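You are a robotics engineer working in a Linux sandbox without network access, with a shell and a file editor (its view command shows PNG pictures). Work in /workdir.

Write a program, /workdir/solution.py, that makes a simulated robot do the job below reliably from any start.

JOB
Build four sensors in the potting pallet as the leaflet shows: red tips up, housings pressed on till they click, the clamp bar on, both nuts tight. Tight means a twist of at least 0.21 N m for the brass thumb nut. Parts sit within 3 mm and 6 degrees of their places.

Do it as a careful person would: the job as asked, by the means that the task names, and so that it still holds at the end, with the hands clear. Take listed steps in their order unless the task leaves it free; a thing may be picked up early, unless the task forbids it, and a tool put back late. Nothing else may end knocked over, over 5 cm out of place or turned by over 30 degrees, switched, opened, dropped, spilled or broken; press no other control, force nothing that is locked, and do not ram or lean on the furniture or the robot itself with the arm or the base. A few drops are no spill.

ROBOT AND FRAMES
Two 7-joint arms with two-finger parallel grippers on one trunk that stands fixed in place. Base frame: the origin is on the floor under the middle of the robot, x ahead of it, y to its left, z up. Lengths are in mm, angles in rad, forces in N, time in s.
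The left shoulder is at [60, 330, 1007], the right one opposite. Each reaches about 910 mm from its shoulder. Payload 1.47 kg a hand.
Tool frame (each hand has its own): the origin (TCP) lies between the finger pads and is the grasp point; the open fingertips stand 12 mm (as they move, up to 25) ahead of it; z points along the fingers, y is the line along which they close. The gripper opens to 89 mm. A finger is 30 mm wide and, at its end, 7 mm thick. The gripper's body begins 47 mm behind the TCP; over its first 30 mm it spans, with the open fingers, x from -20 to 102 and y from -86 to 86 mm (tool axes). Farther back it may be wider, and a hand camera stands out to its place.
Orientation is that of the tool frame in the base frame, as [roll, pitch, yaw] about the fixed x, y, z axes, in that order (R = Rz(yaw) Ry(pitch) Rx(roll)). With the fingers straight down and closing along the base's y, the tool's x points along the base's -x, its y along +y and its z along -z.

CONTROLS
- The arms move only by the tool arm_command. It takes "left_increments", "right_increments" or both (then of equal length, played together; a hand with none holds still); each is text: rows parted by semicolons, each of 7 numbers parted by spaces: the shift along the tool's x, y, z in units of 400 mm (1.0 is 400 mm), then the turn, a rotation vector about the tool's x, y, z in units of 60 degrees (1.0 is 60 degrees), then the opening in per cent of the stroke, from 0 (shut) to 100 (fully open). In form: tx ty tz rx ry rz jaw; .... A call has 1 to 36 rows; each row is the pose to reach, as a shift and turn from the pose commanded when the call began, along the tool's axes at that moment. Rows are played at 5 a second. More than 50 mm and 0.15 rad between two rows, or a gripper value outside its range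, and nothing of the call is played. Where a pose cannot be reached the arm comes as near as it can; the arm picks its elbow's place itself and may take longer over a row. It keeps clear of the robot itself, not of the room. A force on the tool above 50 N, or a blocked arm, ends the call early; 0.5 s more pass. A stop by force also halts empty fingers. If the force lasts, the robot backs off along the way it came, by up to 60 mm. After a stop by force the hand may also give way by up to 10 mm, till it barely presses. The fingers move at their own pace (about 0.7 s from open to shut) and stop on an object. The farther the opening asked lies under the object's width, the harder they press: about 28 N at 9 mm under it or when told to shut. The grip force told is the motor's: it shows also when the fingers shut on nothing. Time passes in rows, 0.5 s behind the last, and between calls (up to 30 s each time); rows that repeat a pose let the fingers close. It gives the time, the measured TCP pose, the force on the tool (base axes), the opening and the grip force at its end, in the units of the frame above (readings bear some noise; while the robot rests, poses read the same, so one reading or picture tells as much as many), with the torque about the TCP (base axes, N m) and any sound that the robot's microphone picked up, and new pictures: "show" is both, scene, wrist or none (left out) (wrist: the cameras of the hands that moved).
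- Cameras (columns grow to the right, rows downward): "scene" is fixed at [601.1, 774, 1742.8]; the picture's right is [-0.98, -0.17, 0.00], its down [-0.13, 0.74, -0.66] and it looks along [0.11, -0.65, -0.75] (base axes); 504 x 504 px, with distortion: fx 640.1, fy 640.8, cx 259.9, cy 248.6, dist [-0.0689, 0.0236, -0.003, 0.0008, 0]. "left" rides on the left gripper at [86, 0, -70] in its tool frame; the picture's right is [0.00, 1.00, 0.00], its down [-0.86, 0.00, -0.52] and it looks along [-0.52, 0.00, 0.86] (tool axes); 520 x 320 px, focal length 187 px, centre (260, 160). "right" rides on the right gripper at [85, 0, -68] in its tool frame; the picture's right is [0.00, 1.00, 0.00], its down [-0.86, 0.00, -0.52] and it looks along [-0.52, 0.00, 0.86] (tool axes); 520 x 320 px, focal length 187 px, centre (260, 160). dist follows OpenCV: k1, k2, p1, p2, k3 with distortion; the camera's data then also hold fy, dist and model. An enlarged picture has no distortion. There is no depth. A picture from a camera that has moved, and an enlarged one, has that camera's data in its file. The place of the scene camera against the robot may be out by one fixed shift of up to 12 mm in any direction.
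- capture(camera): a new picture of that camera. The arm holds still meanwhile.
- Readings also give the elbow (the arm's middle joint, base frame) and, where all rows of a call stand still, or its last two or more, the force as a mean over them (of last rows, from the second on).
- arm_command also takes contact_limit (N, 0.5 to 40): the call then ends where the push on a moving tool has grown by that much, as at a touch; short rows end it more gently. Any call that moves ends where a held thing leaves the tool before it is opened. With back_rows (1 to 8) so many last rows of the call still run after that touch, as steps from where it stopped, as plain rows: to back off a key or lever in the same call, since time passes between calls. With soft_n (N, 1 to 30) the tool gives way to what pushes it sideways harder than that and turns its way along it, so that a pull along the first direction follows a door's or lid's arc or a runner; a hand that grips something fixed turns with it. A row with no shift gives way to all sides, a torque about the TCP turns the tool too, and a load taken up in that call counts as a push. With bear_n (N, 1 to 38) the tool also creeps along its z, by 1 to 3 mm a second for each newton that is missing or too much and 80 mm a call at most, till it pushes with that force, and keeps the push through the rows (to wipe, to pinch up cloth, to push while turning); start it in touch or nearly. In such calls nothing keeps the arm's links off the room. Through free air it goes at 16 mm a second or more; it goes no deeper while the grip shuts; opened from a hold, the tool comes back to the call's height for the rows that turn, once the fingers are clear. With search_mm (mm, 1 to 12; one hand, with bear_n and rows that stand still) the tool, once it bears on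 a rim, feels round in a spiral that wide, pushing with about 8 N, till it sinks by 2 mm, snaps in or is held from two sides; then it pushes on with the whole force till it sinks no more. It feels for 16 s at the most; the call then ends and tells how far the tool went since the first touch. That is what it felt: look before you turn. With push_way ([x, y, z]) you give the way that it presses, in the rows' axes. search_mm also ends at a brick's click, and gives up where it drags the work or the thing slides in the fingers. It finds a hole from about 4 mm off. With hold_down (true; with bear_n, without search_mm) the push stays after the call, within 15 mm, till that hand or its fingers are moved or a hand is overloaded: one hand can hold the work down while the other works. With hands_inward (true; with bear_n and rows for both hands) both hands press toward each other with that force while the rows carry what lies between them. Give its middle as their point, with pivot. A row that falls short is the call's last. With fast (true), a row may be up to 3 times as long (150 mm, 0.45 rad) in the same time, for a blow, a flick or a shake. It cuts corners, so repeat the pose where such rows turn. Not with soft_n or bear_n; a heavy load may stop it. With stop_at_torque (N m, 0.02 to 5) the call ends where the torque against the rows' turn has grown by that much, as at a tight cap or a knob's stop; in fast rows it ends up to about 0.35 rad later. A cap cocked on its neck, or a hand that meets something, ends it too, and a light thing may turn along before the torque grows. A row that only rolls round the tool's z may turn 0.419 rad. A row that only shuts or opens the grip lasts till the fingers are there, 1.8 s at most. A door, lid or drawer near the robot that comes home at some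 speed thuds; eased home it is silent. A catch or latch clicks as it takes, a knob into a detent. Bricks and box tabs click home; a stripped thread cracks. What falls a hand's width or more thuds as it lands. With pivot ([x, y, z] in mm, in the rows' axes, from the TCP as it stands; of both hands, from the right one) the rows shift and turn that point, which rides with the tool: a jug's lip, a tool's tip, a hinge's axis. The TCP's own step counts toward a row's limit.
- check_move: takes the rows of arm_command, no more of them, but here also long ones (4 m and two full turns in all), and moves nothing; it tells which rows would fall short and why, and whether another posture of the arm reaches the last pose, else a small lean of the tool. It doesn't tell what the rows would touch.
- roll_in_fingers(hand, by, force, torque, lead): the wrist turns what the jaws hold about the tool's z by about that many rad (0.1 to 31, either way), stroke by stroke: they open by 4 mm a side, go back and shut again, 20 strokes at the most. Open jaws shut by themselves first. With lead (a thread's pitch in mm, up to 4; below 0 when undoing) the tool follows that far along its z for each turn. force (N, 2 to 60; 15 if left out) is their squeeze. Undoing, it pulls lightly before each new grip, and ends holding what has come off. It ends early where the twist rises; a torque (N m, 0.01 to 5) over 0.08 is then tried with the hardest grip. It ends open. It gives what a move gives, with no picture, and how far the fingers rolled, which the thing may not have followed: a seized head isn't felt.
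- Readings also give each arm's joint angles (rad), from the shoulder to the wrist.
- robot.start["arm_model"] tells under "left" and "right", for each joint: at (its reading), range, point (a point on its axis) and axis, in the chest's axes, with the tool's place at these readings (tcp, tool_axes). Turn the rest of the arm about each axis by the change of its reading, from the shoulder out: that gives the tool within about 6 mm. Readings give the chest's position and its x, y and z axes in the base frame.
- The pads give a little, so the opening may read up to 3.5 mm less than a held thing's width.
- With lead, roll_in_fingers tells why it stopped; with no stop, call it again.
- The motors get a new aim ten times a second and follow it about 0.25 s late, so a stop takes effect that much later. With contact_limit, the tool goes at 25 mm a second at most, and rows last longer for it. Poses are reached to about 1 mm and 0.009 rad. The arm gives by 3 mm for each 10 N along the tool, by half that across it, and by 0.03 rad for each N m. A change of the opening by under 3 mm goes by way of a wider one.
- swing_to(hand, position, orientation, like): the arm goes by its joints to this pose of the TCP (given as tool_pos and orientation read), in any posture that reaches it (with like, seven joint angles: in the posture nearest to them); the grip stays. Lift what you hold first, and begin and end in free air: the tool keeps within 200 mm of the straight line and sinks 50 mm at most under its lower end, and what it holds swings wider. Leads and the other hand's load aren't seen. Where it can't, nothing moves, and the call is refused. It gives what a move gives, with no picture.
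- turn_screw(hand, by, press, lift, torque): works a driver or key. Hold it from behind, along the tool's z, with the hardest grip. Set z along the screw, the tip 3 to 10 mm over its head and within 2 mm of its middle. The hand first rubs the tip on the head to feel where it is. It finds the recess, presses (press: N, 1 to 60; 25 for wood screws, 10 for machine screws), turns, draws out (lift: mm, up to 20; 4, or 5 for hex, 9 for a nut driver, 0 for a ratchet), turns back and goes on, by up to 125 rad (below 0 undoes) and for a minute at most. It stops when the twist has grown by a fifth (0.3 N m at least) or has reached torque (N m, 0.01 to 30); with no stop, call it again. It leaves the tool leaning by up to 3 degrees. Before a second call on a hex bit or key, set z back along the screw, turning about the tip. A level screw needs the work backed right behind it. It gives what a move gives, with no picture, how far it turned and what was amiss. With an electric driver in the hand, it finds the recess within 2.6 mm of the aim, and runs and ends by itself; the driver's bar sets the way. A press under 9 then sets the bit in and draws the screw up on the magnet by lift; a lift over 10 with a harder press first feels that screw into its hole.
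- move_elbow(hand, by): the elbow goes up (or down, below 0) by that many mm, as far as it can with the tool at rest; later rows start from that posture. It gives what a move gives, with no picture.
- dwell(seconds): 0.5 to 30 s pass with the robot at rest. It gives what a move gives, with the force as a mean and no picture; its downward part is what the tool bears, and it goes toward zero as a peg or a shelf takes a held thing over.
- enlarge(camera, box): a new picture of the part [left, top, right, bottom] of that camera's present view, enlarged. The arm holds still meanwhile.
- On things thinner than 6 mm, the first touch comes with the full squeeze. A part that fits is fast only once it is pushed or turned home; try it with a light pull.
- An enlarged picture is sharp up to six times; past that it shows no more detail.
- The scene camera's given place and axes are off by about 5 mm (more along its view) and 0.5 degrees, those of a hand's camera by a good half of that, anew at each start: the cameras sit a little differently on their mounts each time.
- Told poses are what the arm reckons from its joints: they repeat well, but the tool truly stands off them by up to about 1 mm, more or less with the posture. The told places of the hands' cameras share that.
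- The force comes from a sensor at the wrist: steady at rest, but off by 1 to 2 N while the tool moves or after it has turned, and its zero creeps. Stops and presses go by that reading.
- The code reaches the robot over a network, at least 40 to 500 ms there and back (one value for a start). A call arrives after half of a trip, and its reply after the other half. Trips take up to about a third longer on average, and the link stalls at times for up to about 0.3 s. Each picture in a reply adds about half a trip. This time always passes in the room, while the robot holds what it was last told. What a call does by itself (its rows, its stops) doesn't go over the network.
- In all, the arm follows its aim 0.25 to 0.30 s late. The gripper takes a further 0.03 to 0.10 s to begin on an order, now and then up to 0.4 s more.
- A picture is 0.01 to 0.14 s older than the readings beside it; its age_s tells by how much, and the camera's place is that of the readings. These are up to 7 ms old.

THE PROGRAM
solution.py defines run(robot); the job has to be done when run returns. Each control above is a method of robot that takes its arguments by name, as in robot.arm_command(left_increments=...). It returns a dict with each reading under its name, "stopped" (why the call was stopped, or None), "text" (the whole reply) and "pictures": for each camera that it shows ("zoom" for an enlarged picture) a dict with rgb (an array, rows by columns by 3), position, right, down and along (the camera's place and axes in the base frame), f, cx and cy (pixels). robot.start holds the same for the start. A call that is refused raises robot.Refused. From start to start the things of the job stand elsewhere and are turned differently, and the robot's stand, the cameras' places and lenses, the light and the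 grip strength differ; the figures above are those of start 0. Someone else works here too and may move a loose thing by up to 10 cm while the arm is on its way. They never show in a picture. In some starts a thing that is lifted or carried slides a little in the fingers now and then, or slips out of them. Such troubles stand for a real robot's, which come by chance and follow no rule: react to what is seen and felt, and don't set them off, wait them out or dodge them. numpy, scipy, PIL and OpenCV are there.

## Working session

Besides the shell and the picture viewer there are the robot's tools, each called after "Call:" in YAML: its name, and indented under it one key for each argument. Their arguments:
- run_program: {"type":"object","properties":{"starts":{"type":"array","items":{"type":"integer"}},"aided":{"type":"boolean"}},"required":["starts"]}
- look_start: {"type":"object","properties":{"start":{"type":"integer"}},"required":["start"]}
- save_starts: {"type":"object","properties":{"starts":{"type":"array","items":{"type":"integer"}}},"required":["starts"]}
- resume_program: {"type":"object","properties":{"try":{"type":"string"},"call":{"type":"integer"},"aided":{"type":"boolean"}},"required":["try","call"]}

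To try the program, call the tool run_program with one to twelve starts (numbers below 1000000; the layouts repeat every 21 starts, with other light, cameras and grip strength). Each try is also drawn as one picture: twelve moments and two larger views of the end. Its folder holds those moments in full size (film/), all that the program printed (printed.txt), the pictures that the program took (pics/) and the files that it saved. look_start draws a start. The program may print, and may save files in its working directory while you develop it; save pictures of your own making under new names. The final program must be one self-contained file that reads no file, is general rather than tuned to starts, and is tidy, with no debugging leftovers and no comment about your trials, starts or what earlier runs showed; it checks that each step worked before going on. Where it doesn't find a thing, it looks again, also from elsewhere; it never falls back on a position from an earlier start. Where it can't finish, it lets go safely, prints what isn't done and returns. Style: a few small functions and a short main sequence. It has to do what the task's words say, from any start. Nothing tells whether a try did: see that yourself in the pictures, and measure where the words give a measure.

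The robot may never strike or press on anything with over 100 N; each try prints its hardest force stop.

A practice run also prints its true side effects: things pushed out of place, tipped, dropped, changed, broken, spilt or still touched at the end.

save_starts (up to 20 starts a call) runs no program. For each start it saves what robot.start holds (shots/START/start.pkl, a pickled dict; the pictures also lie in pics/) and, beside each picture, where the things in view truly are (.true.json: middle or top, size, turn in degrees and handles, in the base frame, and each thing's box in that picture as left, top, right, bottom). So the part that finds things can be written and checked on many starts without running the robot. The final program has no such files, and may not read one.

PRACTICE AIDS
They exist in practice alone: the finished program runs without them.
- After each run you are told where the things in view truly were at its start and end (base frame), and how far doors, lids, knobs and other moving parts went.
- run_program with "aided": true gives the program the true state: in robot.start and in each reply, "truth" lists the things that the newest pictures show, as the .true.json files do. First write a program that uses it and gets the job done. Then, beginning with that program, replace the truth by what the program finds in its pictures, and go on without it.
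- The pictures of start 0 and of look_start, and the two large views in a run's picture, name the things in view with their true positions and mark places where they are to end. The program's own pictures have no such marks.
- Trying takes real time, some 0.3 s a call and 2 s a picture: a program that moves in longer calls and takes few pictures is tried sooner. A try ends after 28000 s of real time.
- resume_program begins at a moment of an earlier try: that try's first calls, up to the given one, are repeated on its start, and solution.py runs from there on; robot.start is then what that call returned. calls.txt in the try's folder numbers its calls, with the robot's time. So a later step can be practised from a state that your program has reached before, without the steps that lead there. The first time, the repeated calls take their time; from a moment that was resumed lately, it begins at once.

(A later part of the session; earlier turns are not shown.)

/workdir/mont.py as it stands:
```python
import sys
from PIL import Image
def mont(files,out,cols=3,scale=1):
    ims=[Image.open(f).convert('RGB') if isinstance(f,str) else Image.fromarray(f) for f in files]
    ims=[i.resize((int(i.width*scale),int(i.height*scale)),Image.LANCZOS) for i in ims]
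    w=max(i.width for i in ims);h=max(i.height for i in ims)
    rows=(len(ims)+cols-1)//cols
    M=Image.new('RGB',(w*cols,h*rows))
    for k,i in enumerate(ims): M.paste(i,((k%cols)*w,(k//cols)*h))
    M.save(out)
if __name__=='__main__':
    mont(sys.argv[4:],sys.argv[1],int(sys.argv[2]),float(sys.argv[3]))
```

Call:
run_program:
  starts: [43,44,45,47,48]

```text
start 43: the program ran to its end; ended at 1678 s after 745 calls; force stops 0; side effects: none; picture: runs/046_start43/film.png
truly, at the start (base frame, mm): potting pallet middle [753.0, 17.0, 784.0], turned -88.0 degrees; sensor foot middle [782.0, 325.0, 772.0], turned -126.0 degrees; red-tipped core middle [735.0, 359.0, 765.0], turned -126.0 degrees; yellow coil middle [630.0, -221.0, 759.0], turned -121.0 degrees; sensor foot middle [756.0, 290.0, 772.0], turned -126.0 degrees; red-tipped core middle [709.0, 324.0, 765.0], turned -126.0 degrees; blue coil middle [652.0, -183.0, 759.0], turned -121.0 degrees; sensor foot middle [731.0, 254.0, 772.0], turned -126.0 degrees; red-tipped core middle [684.0, 288.0, 765.0], turned -126.0 degrees; blue coil middle [584.0, -296.0, 759.0], turned -121.0 degrees; sensor foot middle [705.0, 218.0, 772.0], turned -126.0 degrees; red-tipped core middle [658.0, 252.0, 765.0], turned -126.0 degrees; yellow coil middle [607.0, -258.0, 759.0], turned -121.0 degrees; clamp bar middle [872.0, -49.0, 756.0], turned -93.0 degrees; yellow sensor housing middle [634.0, -326.0, 773.0], turned -121.0 degrees; blue sensor housing middle [657.0, -288.0, 773.0], turned -121.0 degrees
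truly, at the end (base frame, mm): potting pallet middle [752.0, 17.0, 784.0], turned -88.0 degrees; sensor foot middle [754.0, -50.0, 764.0], turned -164.0 degrees; yellow coil middle [754.0, -50.0, 785.0], turned -116.0 degrees; sensor foot middle [752.0, -6.0, 764.0], turned -160.0 degrees; red-tipped core middle [754.0, -50.0, 782.0], turned -153.0 degrees; blue coil middle [753.0, -6.0, 785.0], turned -127.0 degrees; sensor foot middle [750.0, 82.0, 764.0], turned -129.0 degrees; red-tipped core middle [752.0, -6.0, 782.0], turned -151.0 degrees; blue coil middle [752.0, 39.0, 785.0], turned -97.0 degrees; sensor foot middle [751.0, 39.0, 764.0], turned -143.0 degrees; red-tipped core middle [751.0, 39.0, 782.0], turned -143.0 degrees; yellow coil middle [750.0, 82.0, 785.0], turned -107.0 degrees; clamp bar middle [751.0, 17.0, 811.0], turned -88.0 degrees; yellow sensor housing middle [754.0, -50.0, 794.0], turned -110.0 degrees; blue sensor housing middle [752.0, -6.0, 794.0], turned -61.0 degrees; blue sensor housing middle [751.0, 39.0, 794.0], turned -145.0 degrees
Nut tightened to 0.35 N m.
Nut tightened to 0.33 N m.
Done.

start 44: the program ran to its end; ended at 1313 s after 677 calls; force stops 0; side effects: none; picture: runs/046_start44/film.png
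truly, at the start (base frame, mm): potting pallet middle [735.0, -6.0, 784.0], turned -103.0 degrees; sensor foot middle [738.0, 356.0, 772.0], turned -79.0 degrees; red-tipped core middle [681.0, 345.0, 765.0], turned -79.0 degrees; yellow coil middle [659.0, -285.0, 759.0], turned -53.0 degrees; sensor foot middle [746.0, 313.0, 772.0], turned -79.0 degrees; red-tipped core middle [689.0, 301.0, 765.0], turned -79.0 degrees; blue coil middle [633.0, -250.0, 759.0], turned -53.0 degrees; sensor foot middle [755.0, 269.0, 772.0], turned -79.0 degrees; red-tipped core middle [698.0, 258.0, 765.0], turned -79.0 degrees; blue coil middle [712.0, -356.0, 759.0], turned -53.0 degrees; sensor foot middle [763.0, 226.0, 772.0], turned -79.0 degrees; red-tipped core middle [706.0, 215.0, 765.0], turned -79.0 degrees; yellow coil middle [686.0, -321.0, 759.0], turned -53.0 degrees; clamp bar middle [853.0, 38.0, 756.0], turned -87.0 degrees; yellow sensor housing middle [758.0, -321.0, 773.0], turned -53.0 degrees; blue sensor housing middle [732.0, -286.0, 773.0], turned -53.0 degrees
truly, at the end (base frame, mm): potting pallet middle [734.0, -6.0, 784.0], turned -103.0 degrees; sensor foot middle [739.0, 16.0, 764.0], turned -112.0 degrees; sensor foot middle [719.0, -70.0, 764.0], turned -112.0 degrees; sensor foot middle [749.0, 58.0, 764.0], turned -95.0 degrees; red-tipped core middle [729.0, -27.0, 782.0], turned -100.0 degrees; sensor foot middle [729.0, -27.0, 764.0], turned -107.0 degrees; red-tipped core middle [739.0, 16.0, 782.0], turned -104.0 degrees; clamp bar middle [734.0, -6.0, 811.0], turned -103.0 degrees; yellow sensor housing middle [749.0, 58.0, 794.0], turned 26.0 degrees; blue sensor housing middle [739.0, 16.0, 794.0], turned -90.0 degrees; blue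 sensor housing middle [729.0, -27.0, 794.0], turned -85.0 degrees; yellow sensor housing middle [719.0, -70.0, 794.0], turned -66.0 degrees; brass thumb nut middle [709.0, -111.0, 822.0], turned -115.0 degrees; brass thumb nut middle [758.0, 99.0, 822.0], turned -51.0 degrees; kit board middle [695.0, -286.0, 744.0], turned -53.0 degrees; kit board middle [721.0, 285.0, 751.0], turned -79.0 degrees
Nut tightened to 0.31 N m.
Nut tightened to 0.30 N m.
Done.

start 45: the program ran to its end; ended at 1494 s after 723 calls; force stops 0; side effects: none; picture: runs/046_start45/film.png
truly, at the start (base frame, mm): potting pallet middle [735.0, 17.0, 784.0], turned -102.0 degrees; sensor foot middle [774.0, 332.0, 772.0], turned -106.0 degrees; red-tipped core middle [719.0, 349.0, 765.0], turned -106.0 degrees; yellow coil middle [625.0, -253.0, 759.0], turned -61.0 degrees; sensor foot middle [762.0, 290.0, 772.0], turned -106.0 degrees; red-tipped core middle [706.0, 307.0, 765.0], turned -106.0 degrees; blue coil middle [604.0, -214.0, 759.0], turned -61.0 degrees; sensor foot middle [750.0, 248.0, 772.0], turned -106.0 degrees; red-tipped core middle [694.0, 264.0, 765.0], turned -106.0 degrees; blue coil middle [667.0, -330.0, 759.0], turned -61.0 degrees; sensor foot middle [737.0, 206.0, 772.0], turned -106.0 degrees; red-tipped core middle [681.0, 222.0, 765.0], turned -106.0 degrees; yellow coil middle [646.0, -292.0, 759.0], turned -61.0 degrees; clamp bar middle [878.0, -29.0, 756.0], turned -87.0 degrees; yellow sensor housing middle [718.0, -303.0, 773.0], turned -61.0 degrees; blue sensor housing middle [697.0, -264.0, 773.0], turned -61.0 degrees
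truly, at the end (base frame, mm): potting pallet middle [735.0, 17.0, 784.0], turned -102.0 degrees; sensor foot middle [721.0, -47.0, 764.0], turned -131.0 degrees; sensor foot middle [739.0, 39.0, 764.0], turned -122.0 degrees; sensor foot middle [748.0, 82.0, 764.0], turned -125.0 degrees; red-tipped core middle [740.0, 39.0, 782.0], turned -124.0 degrees; sensor foot middle [730.0, -5.0, 764.0], turned -122.0 degrees; red-tipped core middle [749.0, 82.0, 782.0], turned -116.0 degrees; clamp bar middle [735.0, 17.0, 811.0], turned -102.0 degrees; yellow sensor housing middle [748.0, 82.0, 794.0], turned -61.0 degrees; blue sensor housing middle [739.0, 39.0, 794.0], turned -44.0 degrees; blue sensor housing middle [730.0, -5.0, 794.0], turned -90.0 degrees; yellow sensor housing middle [721.0, -47.0, 794.0], turned -77.0 degrees; brass thumb nut middle [712.0, -89.0, 822.0], turned -85.0 degrees; brass thumb nut middle [757.0, 123.0, 822.0], turned -64.0 degrees; kit board middle [660.0, -259.0, 744.0], turned -61.0 degrees; kit board middle [727.0, 278.0, 751.0], turned -106.0 degrees
Nut tightened to 0.28 N m.
Nut tightened to 0.28 N m.
Done.

start 47: the program ran to its end; ended at 1704 s after 807 calls; force stops 0; side effects: none; picture: runs/046_start47/film.png
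truly, at the start (base frame, mm): potting pallet middle [752.0, 2.0, 784.0], turned -92.0 degrees; sensor foot middle [720.0, 327.0, 772.0], turned -75.0 degrees; red-tipped core middle [664.0, 312.0, 765.0], turned -75.0 degrees; yellow coil middle [654.0, -226.0, 759.0], turned -102.0 degrees; sensor foot middle [732.0, 285.0, 772.0], turned -75.0 degrees; red-tipped core middle [676.0, 269.0, 765.0], turned -75.0 degrees; blue coil middle [663.0, -183.0, 759.0], turned -102.0 degrees; sensor foot middle [744.0, 242.0, 772.0], turned -75.0 degrees; red-tipped core middle [688.0, 227.0, 765.0], turned -75.0 degrees; blue coil middle [636.0, -313.0, 759.0], turned -102.0 degrees; sensor foot middle [755.0, 200.0, 772.0], turned -75.0 degrees; red-tipped core middle [699.0, 184.0, 765.0], turned -75.0 degrees; yellow coil middle [645.0, -269.0, 759.0], turned -102.0 degrees; clamp bar middle [855.0, -32.0, 756.0], turned -87.0 degrees; yellow sensor housing middle [692.0, -324.0, 773.0], turned -102.0 degrees; blue sensor housing middle [702.0, -281.0, 773.0], turned -102.0 degrees
truly, at the end (base frame, mm): potting pallet middle [752.0, 1.0, 784.0], turned -92.0 degrees; sensor foot middle [754.0, 67.0, 764.0], turned -89.0 degrees; red-tipped core middle [749.0, -65.0, 782.0], turned -104.0 degrees; yellow coil middle [749.0, -65.0, 785.0], turned -93.0 degrees; sensor foot middle [751.0, -21.0, 764.0], turned -46.0 degrees; red-tipped core middle [751.0, -21.0, 782.0], turned -95.0 degrees; blue coil middle [753.0, 23.0, 785.0], turned -88.0 degrees; sensor foot middle [753.0, 23.0, 764.0], turned -95.0 degrees; red-tipped core middle [753.0, 23.0, 782.0], turned -89.0 degrees; blue coil middle [751.0, -20.0, 785.0], turned -80.0 degrees; sensor foot middle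 [749.0, -65.0, 764.0], turned -109.0 degrees; red-tipped core middle [754.0, 67.0, 782.0], turned -132.0 degrees; yellow coil middle [754.0, 67.0, 785.0], turned -78.0 degrees; clamp bar middle [751.0, 0.0, 811.0], turned -92.0 degrees; yellow sensor housing middle [749.0, -65.0, 794.0], turned -89.0 degrees; blue sensor housing middle [753.0, 23.0, 794.0], turned -74.0 degrees
A core did not go in; trying again.
Nut tightened to 0.29 N m.
Nut tightened to 0.29 N m.
Done.

start 48: the program ran to its end; ended at 1393 s after 680 calls; force stops 0; side effects: none; picture: runs/046_start48/film.png
truly, at the start (base frame, mm): potting pallet middle [735.0, 17.0, 784.0], turned -98.0 degrees; sensor foot middle [725.0, 337.0, 772.0], turned -122.0 degrees; red-tipped core middle [676.0, 368.0, 765.0], turned -122.0 degrees; yellow coil middle [572.0, -201.0, 759.0], turned -90.0 degrees; sensor foot middle [701.0, 299.0, 772.0], turned -122.0 degrees; red-tipped core middle [652.0, 330.0, 765.0], turned -122.0 degrees; blue coil middle [572.0, -157.0, 759.0], turned -90.0 degrees; sensor foot middle [678.0, 262.0, 772.0], turned -122.0 degrees; red-tipped core middle [629.0, 293.0, 765.0], turned -122.0 degrees; blue coil middle [572.0, -289.0, 759.0], turned -90.0 degrees; sensor foot middle [654.0, 225.0, 772.0], turned -122.0 degrees; red-tipped core middle [605.0, 256.0, 765.0], turned -122.0 degrees; yellow coil middle [572.0, -245.0, 759.0], turned -90.0 degrees; clamp bar middle [846.0, 10.0, 756.0], turned -94.0 degrees; yellow sensor housing middle [630.0, -289.0, 773.0], turned -90.0 degrees; blue sensor housing middle [630.0, -245.0, 773.0], turned -90.0 degrees
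truly, at the end (base frame, mm): potting pallet middle [737.0, 16.0, 784.0], turned -100.0 degrees; sensor foot middle [749.0, 81.0, 764.0], turned -145.0 degrees; red-tipped core middle [749.0, 81.0, 782.0], turned -146.0 degrees; yellow coil middle [725.0, -49.0, 785.0], turned -97.0 degrees; sensor foot middle [741.0, 37.0, 764.0], turned -145.0 degrees; red-tipped core middle [725.0, -49.0, 782.0], turned -153.0 degrees; blue coil middle [733.0, -5.0, 785.0], turned -89.0 degrees; sensor foot middle [733.0, -6.0, 764.0], turned -144.0 degrees; red-tipped core middle [741.0, 37.0, 782.0], turned -144.0 degrees; blue coil middle [741.0, 37.0, 785.0], turned -68.0 degrees; sensor foot middle [725.0, -49.0, 764.0], turned -144.0 degrees; red-tipped core middle [733.0, -6.0, 782.0], turned -143.0 degrees; yellow coil middle [749.0, 81.0, 785.0], turned -70.0 degrees; clamp bar middle [737.0, 16.0, 811.0], turned -100.0 degrees; yellow sensor housing middle [749.0, 81.0, 794.0], turned -69.0 degrees; blue sensor housing middle [733.0, -6.0, 794.0], turned -89.0 degrees
Nut tightened to 0.32 N m.
Nut tightened to 0.32 N m.
Done.
```

```bash
cd /workdir && L=""; for s in 43 44 45 47 48; do d=runs/046_start$s; echo $d $(ls $d/pics/*.png | wc -l) $(ls $d/film | tail -2); L="$L $(ls $d/pics/*_zoom.png | tail -1)"; done; for s in 43 44 45 47 48; do d=runs/046_start$s; L="$L $(ls $d/film/*.png | tail -1)"; done; echo $L; python3 mont.py m046.png 5 0.7 $L; for s in 43 44 45 47 48; do echo == $s; cat runs/046_start$s/printed.txt; grep -n -i -E "left the tool|thud|slid|crack" runs/046_start$s/calls.txt | head -5; done
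```

```text
runs/046_start43 118 10_1432s.png 11_1678s.png
runs/046_start44 110 10_1094s.png 11_1313s.png
runs/046_start45 114 10_1244s.png 11_1494s.png
runs/046_start47 128 10_1402s.png 11_1704s.png
runs/046_start48 110 10_1174s.png 11_1393s.png
runs/046_start43/pics/774_zoom.png runs/046_start44/pics/722_zoom.png runs/046_start45/pics/749_zoom.png runs/046_start47/pics/836_zoom.png runs/046_start48/pics/729_zoom.png runs/046_start43/film/11_1678s.png runs/046_start44/film/11_1313s.png runs/046_start45/film/11_1494s.png runs/046_start47/film/11_1704s.png runs/046_start48/film/11_1393s.png
== 43
Nut tightened to 0.35 N m.
Nut tightened to 0.33 N m.
Done.
== 44
Nut tightened to 0.31 N m.
Nut tightened to 0.30 N m.
Done.
== 45
Nut tightened to 0.28 N m.
Nut tightened to 0.28 N m.
Done.
== 47
A core did not go in; trying again.
Nut tightened to 0.29 N m.
Nut tightened to 0.29 N m.
Done.
== 48
Nut tightened to 0.32 N m.
Nut tightened to 0.32 N m.
Done.
```

View /workdir/m046.png

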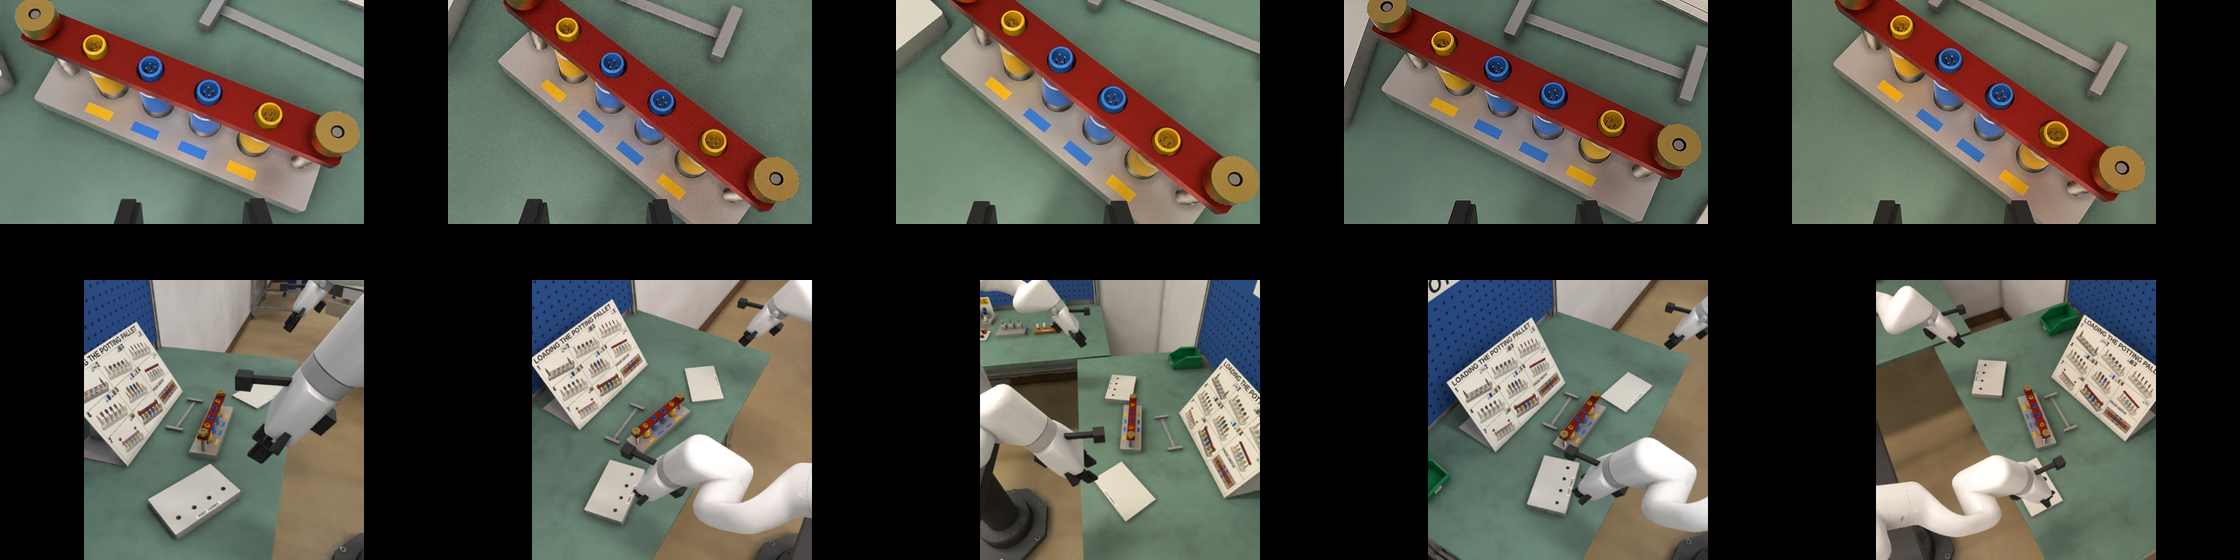

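Call:
run_program:
  starts: [49,50,55,56,59]

```text
start 49: the program ran to its end; ended at 1490 s after 669 calls; force stops 0; side effects: none; picture: runs/047_start49/film.png
truly, at the start (base frame, mm): potting pallet middle [729.0, 18.0, 784.0], turned -89.0 degrees; sensor foot middle [679.0, 357.0, 772.0], turned -72.0 degrees; red-tipped core middle [624.0, 339.0, 765.0], turned -72.0 degrees; yellow coil middle [625.0, -237.0, 759.0], turned -99.0 degrees; sensor foot middle [693.0, 315.0, 772.0], turned -72.0 degrees; red-tipped core middle [638.0, 297.0, 765.0], turned -72.0 degrees; blue coil middle [632.0, -193.0, 759.0], turned -99.0 degrees; sensor foot middle [707.0, 274.0, 772.0], turned -72.0 degrees; red-tipped core middle [652.0, 255.0, 765.0], turned -72.0 degrees; blue coil middle [612.0, -324.0, 759.0], turned -99.0 degrees; sensor foot middle [721.0, 232.0, 772.0], turned -72.0 degrees; red-tipped core middle [665.0, 214.0, 765.0], turned -72.0 degrees; yellow coil middle [619.0, -280.0, 759.0], turned -99.0 degrees; clamp bar middle [841.0, 25.0, 756.0], turned -98.0 degrees; yellow sensor housing middle [670.0, -333.0, 773.0], turned -99.0 degrees; blue sensor housing middle [676.0, -289.0, 773.0], turned -99.0 degrees
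truly, at the end (base frame, mm): potting pallet middle [728.0, 17.0, 784.0], turned -89.0 degrees; sensor foot middle [729.0, -49.0, 764.0], turned -105.0 degrees; red-tipped core middle [728.0, -5.0, 782.0], turned -100.0 degrees; yellow coil middle [729.0, -49.0, 785.0], turned -91.0 degrees; sensor foot middle [728.0, -4.0, 764.0], turned -97.0 degrees; red-tipped core middle [728.0, 40.0, 782.0], turned -91.0 degrees; blue coil middle [728.0, 40.0, 785.0], turned -83.0 degrees; sensor foot middle [727.0, 83.0, 764.0], turned -74.0 degrees; red-tipped core middle [727.0, 83.0, 782.0], turned -85.0 degrees; blue coil middle [729.0, -5.0, 785.0], turned -74.0 degrees; sensor foot middle [728.0, 39.0, 764.0], turned -61.0 degrees; red-tipped core middle [729.0, -49.0, 782.0], turned -91.0 degrees; yellow coil middle [727.0, 83.0, 785.0], turned -73.0 degrees; clamp bar middle [728.0, 17.0, 811.0], turned -89.0 degrees; yellow sensor housing middle [729.0, -49.0, 794.0], turned -86.0 degrees; blue sensor housing middle [728.0, -4.0, 794.0], turned -61.0 degrees
Nut tightened to 0.32 N m.
Nut tightened to 0.31 N m.
Done.

start 50: the program ran to its end; ended at 1508 s after 695 calls; force stops 0; side effects: none; picture: runs/047_start50/film.png
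truly, at the start (base frame, mm): potting pallet middle [723.0, 16.0, 784.0], turned -76.0 degrees; sensor foot middle [698.0, 364.0, 772.0], turned -74.0 degrees; red-tipped core middle [642.0, 347.0, 765.0], turned -74.0 degrees; yellow coil middle [686.0, -258.0, 759.0], turned -51.0 degrees; sensor foot middle [710.0, 322.0, 772.0], turned -74.0 degrees; red-tipped core middle [655.0, 305.0, 765.0], turned -74.0 degrees; blue coil middle [658.0, -224.0, 759.0], turned -51.0 degrees; sensor foot middle [723.0, 279.0, 772.0], turned -74.0 degrees; red-tipped core middle [667.0, 263.0, 765.0], turned -74.0 degrees; blue coil middle [742.0, -326.0, 759.0], turned -51.0 degrees; sensor foot middle [735.0, 237.0, 772.0], turned -74.0 degrees; red-tipped core middle [680.0, 221.0, 765.0], turned -74.0 degrees; yellow coil middle [714.0, -292.0, 759.0], turned -51.0 degrees; clamp bar middle [854.0, -6.0, 756.0], turned -97.0 degrees; yellow sensor housing middle [786.0, -289.0, 773.0], turned -51.0 degrees; blue sensor housing middle [759.0, -255.0, 773.0], turned -51.0 degrees
truly, at the end (base frame, mm): potting pallet middle [722.0, 15.0, 784.0], turned -76.0 degrees; sensor foot middle [706.0, 80.0, 764.0], turned -72.0 degrees; red-tipped core middle [706.0, 80.0, 782.0], turned -86.0 degrees; yellow coil middle [706.0, 80.0, 785.0], turned -30.0 degrees; sensor foot middle [738.0, -49.0, 764.0], turned -112.0 degrees; red-tipped core middle [738.0, -49.0, 782.0], turned -101.0 degrees; blue coil middle [716.0, 36.0, 785.0], turned -30.0 degrees; sensor foot middle [728.0, -6.0, 764.0], turned -95.0 degrees; red-tipped core middle [716.0, 36.0, 782.0], turned -92.0 degrees; blue coil middle [728.0, -5.0, 785.0], turned -35.0 degrees; sensor foot middle [716.0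, 36.0, 764.0], turned -108.0 degrees; red-tipped core middle [728.0, -6.0, 782.0], turned -89.0 degrees; yellow coil middle [738.0, -49.0, 785.0], turned -30.0 degrees; clamp bar middle [722.0, 16.0, 811.0], turned -76.0 degrees; yellow sensor housing middle [706.0, 80.0, 794.0], turned 23.0 degrees; blue sensor housing middle [716.0, 36.0, 794.0], turned -63.0 degrees
Nut tightened to 0.32 N m.
Nut tightened to 0.29 N m.
Done.

start 55: the program ran to its end; ended at 1470 s after 693 calls; force stops 0; side effects: none; picture: runs/047_start55/film.png
truly, at the start (base frame, mm): potting pallet middle [749.0, 13.0, 784.0], turned -83.0 degrees; sensor foot middle [675.0, 348.0, 772.0], turned -90.0 degrees; red-tipped core middle [617.0, 348.0, 765.0], turned -90.0 degrees; yellow coil middle [652.0, -271.0, 759.0], turned -78.0 degrees; sensor foot middle [675.0, 304.0, 772.0], turned -90.0 degrees; red-tipped core middle [617.0, 304.0, 765.0], turned -90.0 degrees; blue coil middle [643.0, -228.0, 759.0], turned -78.0 degrees; sensor foot middle [675.0, 260.0, 772.0], turned -90.0 degrees; red-tipped core middle [617.0, 260.0, 765.0], turned -90.0 degrees; blue coil middle [670.0, -358.0, 759.0], turned -78.0 degrees; sensor foot middle [675.0, 216.0, 772.0], turned -90.0 degrees; red-tipped core middle [617.0, 216.0, 765.0], turned -90.0 degrees; yellow coil middle [661.0, -315.0, 759.0], turned -78.0 degrees; clamp bar middle [857.0, 25.0, 756.0], turned -89.0 degrees; yellow sensor housing middle [727.0, -346.0, 773.0], turned -78.0 degrees; blue sensor housing middle [718.0, -303.0, 773.0], turned -78.0 degrees
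truly, at the end (base frame, mm): potting pallet middle [749.0, 12.0, 784.0], turned -84.0 degrees; sensor foot middle [751.0, -10.0, 764.0], turned -116.0 degrees; red-tipped core middle [756.0, -53.0, 782.0], turned -122.0 degrees; yellow coil middle [741.0, 77.0, 785.0], turned -53.0 degrees; sensor foot middle [742.0, 78.0, 764.0], turned -93.0 degrees; red-tipped core middle [742.0, 78.0, 782.0], turned -103.0 degrees; blue coil middle [747.0, 35.0, 785.0], turned -61.0 degrees; sensor foot middle [747.0, 34.0, 764.0], turned -97.0 degrees; red-tipped core middle [747.0, 34.0, 782.0], turned -106.0 degrees; blue coil middle [751.0, -9.0, 785.0], turned -51.0 degrees; sensor foot middle [756.0, -53.0, 764.0], turned -109.0 degrees; red-tipped core middle [751.0, -9.0, 782.0], turned -105.0 degrees; yellow coil middle [756.0, -54.0, 785.0], turned -58.0 degrees; clamp bar middle [748.0, 13.0, 811.0], turned -84.0 degrees; yellow sensor housing middle [742.0, 78.0, 794.0], turned -67.0 degrees; blue sensor housing middle [747.0, 34.0, 794.0], turned -68.0 degrees
Nut tightened to 0.32 N m.
Nut tightened to 0.31 N m.
Done.

start 56: the program ran to its end; ended at 1616 s after 687 calls; force stops 0; side effects: none; picture: runs/047_start56/film.png
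truly, at the start (base frame, mm): potting pallet middle [707.0, -6.0, 784.0], turned -96.0 degrees; sensor foot middle [649.0, 362.0, 772.0], turned -68.0 degrees; red-tipped core middle [595.0, 340.0, 765.0], turned -68.0 degrees; yellow coil middle [661.0, -267.0, 759.0], turned -90.0 degrees; sensor foot middle [665.0, 322.0, 772.0], turned -68.0 degrees; red-tipped core middle [612.0, 300.0, 765.0], turned -68.0 degrees; blue coil middle [661.0, -223.0, 759.0], turned -90.0 degrees; sensor foot middle [682.0, 281.0, 772.0], turned -68.0 degrees; red-tipped core middle [629.0, 259.0, 765.0], turned -68.0 degrees; blue coil middle [661.0, -355.0, 759.0], turned -90.0 degrees; sensor foot middle [699.0, 240.0, 772.0], turned -68.0 degrees; red-tipped core middle [645.0, 218.0, 765.0], turned -68.0 degrees; yellow coil middle [661.0, -311.0, 759.0], turned -90.0 degrees; clamp bar middle [824.0, -116.0, 756.0], turned -102.0 degrees; yellow sensor housing middle [719.0, -355.0, 773.0], turned -90.0 degrees; blue sensor housing middle [719.0, -311.0, 773.0], turned -90.0 degrees
truly, at the end (base frame, mm): potting pallet middle [707.0, -6.0, 784.0], turned -95.0 degrees; sensor foot middle [700.0, -72.0, 764.0], turned -115.0 degrees; red-tipped core middle [705.0, -28.0, 782.0], turned -97.0 degrees; yellow coil middle [714.0, 59.0, 785.0], turned -38.0 degrees; sensor foot middle [713.0, 60.0, 764.0], turned -83.0 degrees; red-tipped core middle [713.0, 60.0, 782.0], turned -86.0 degrees; blue coil middle [710.0, 16.0, 785.0], turned -73.0 degrees; sensor foot middle [705.0, -28.0, 764.0], turned -76.0 degrees; red-tipped core middle [709.0, 16.0, 782.0], turned -86.0 degrees; blue coil middle [705.0, -28.0, 785.0], turned -62.0 degrees; sensor foot middle [709.0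, 16.0, 764.0], turned -84.0 degrees; red-tipped core middle [700.0, -72.0, 782.0], turned -88.0 degrees; yellow coil middle [700.0, -72.0, 785.0], turned -80.0 degrees; clamp bar middle [707.0, -6.0, 811.0], turned -96.0 degrees; yellow sensor housing middle [713.0, 60.0, 794.0], turned -67.0 degrees; blue sensor housing middle [705.0, -28.0, 794.0], turned -76.0 degrees
Nut tightened to 0.30 N m.
Nut tightened to 0.30 N m.
Done.

start 59: the program ran to its end; ended at 1535 s after 769 calls; force stops 0; side effects: none; picture: runs/047_start59/film.png
truly, at the start (base frame, mm): potting pallet middle [734.0, 1.0, 784.0], turned -95.0 degrees; sensor foot middle [741.0, 361.0, 772.0], turned -69.0 degrees; red-tipped core middle [687.0, 339.0, 765.0], turned -69.0 degrees; yellow coil middle [678.0, -283.0, 759.0], turned -62.0 degrees; sensor foot middle [757.0, 320.0, 772.0], turned -69.0 degrees; red-tipped core middle [703.0, 298.0, 765.0], turned -69.0 degrees; blue coil middle [658.0, -244.0, 759.0], turned -62.0 degrees; sensor foot middle [773.0, 279.0, 772.0], turned -69.0 degrees; red-tipped core middle [719.0, 257.0, 765.0], turned -69.0 degrees; blue coil middle [719.0, -361.0, 759.0], turned -62.0 degrees; sensor foot middle [789.0, 238.0, 772.0], turned -69.0 degrees; red-tipped core middle [735.0, 217.0, 765.0], turned -69.0 degrees; yellow coil middle [699.0, -322.0, 759.0], turned -62.0 degrees; clamp bar middle [865.0, 0.0, 756.0], turned -95.0 degrees; yellow sensor housing middle [771.0, -334.0, 773.0], turned -62.0 degrees; blue sensor housing middle [750.0, -295.0, 773.0], turned -62.0 degrees
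truly, at the end (base frame, mm): potting pallet middle [732.0, 1.0, 784.0], turned -96.0 degrees; sensor foot middle [739.0, 67.0, 764.0], turned -87.0 degrees; sensor foot middle [735.0, 23.0, 764.0], turned -104.0 degrees; sensor foot middle [730.0, -21.0, 764.0], turned -107.0 degrees; sensor foot middle [726.0, -65.0, 764.0], turned -76.0 degrees; red-tipped core middle [739.0, 67.0, 782.0], turned -80.0 degrees; clamp bar middle [732.0, 0.0, 811.0], turned -96.0 degrees; yellow sensor housing middle [739.0, 67.0, 794.0], turned -67.0 degrees; blue sensor housing middle [735.0, 23.0, 794.0], turned -86.0 degrees; blue sensor housing middle [730.0, -21.0, 794.0], turned -79.0 degrees; yellow sensor housing middle [726.0, -65.0, 794.0], turned -65.0 degrees; brass thumb nut middle [743.0, 109.0, 822.0], turned -57.0 degrees; brass thumb nut middle [722.0, -106.0, 822.0], turned -70.0 degrees; kit board middle [713.0, -289.0, 744.0], turned -62.0 degrees; kit board middle [737.0, 288.0, 751.0], turned -69.0 degrees
Nut tightened to 0.30 N m.
Nut tightened to 0.37 N m.
Done.
```

```bash
cd /workdir; L=""; for s in 49 50 55 56 59; do d=runs/047_start$s; echo $d $(ls $d/pics/*.png | wc -l); L="$L $(ls $d/pics/*_zoom.png | tail -1)"; done; for s in 49 50 55 56 59; do d=runs/047_start$s; L="$L $(ls $d/film/*.png | tail -1)"; done; python3 mont.py m047.png 5 0.7 $L; ls runs/047_start59; head -30 runs/047_start59/calls.txt; for d in runs/046_* runs/047_*; do echo $d $(ls $d/pics/*_zoom.png | wc -l) $(ls $d/pics/*.png | wc -l); done
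```

```text
runs/047_start49 110
runs/047_start50 112
runs/047_start55 110
runs/047_start56 113
runs/047_start59 127
calls.txt
film
film.png
pics
printed.txt
solution.py
1 3.5 s swing_to
2 7.5 s swing_to
3 9.3 s swing_to
4 10.6 s arm_command
5 11.8 s arm_command
6 12.0 s enlarge
7 14.1 s arm_command
8 15.2 s swing_to
9 16.4 s arm_command
10 17.6 s arm_command
11 17.8 s enlarge
12 19.7 s arm_command
13 21.3 s swing_to
14 23.9 s arm_command
15 25.0 s arm_command
16 25.2 s enlarge
17 27.3 s arm_command
18 30.1 s arm_command
19 31.2 s swing_to
20 33.5 s arm_command
21 34.7 s arm_command
22 34.9 s enlarge
23 37.0 s arm_command
24 39.3 s arm_command
25 41.3 s swing_to
26 42.5 s arm_command
27 43.6 s arm_command
28 43.8 s enlarge
29 46.0 s arm_command
30 47.1 s arm_command
runs/046_start43 115 118
runs/046_start44 107 110
runs/046_start45 111 114
runs/046_start47 125 128
runs/046_start48 107 110
runs/047_start49 107 110
runs/047_start50 109 112
runs/047_start55 107 110
runs/047_start56 110 113
runs/047_start59 124 127
```

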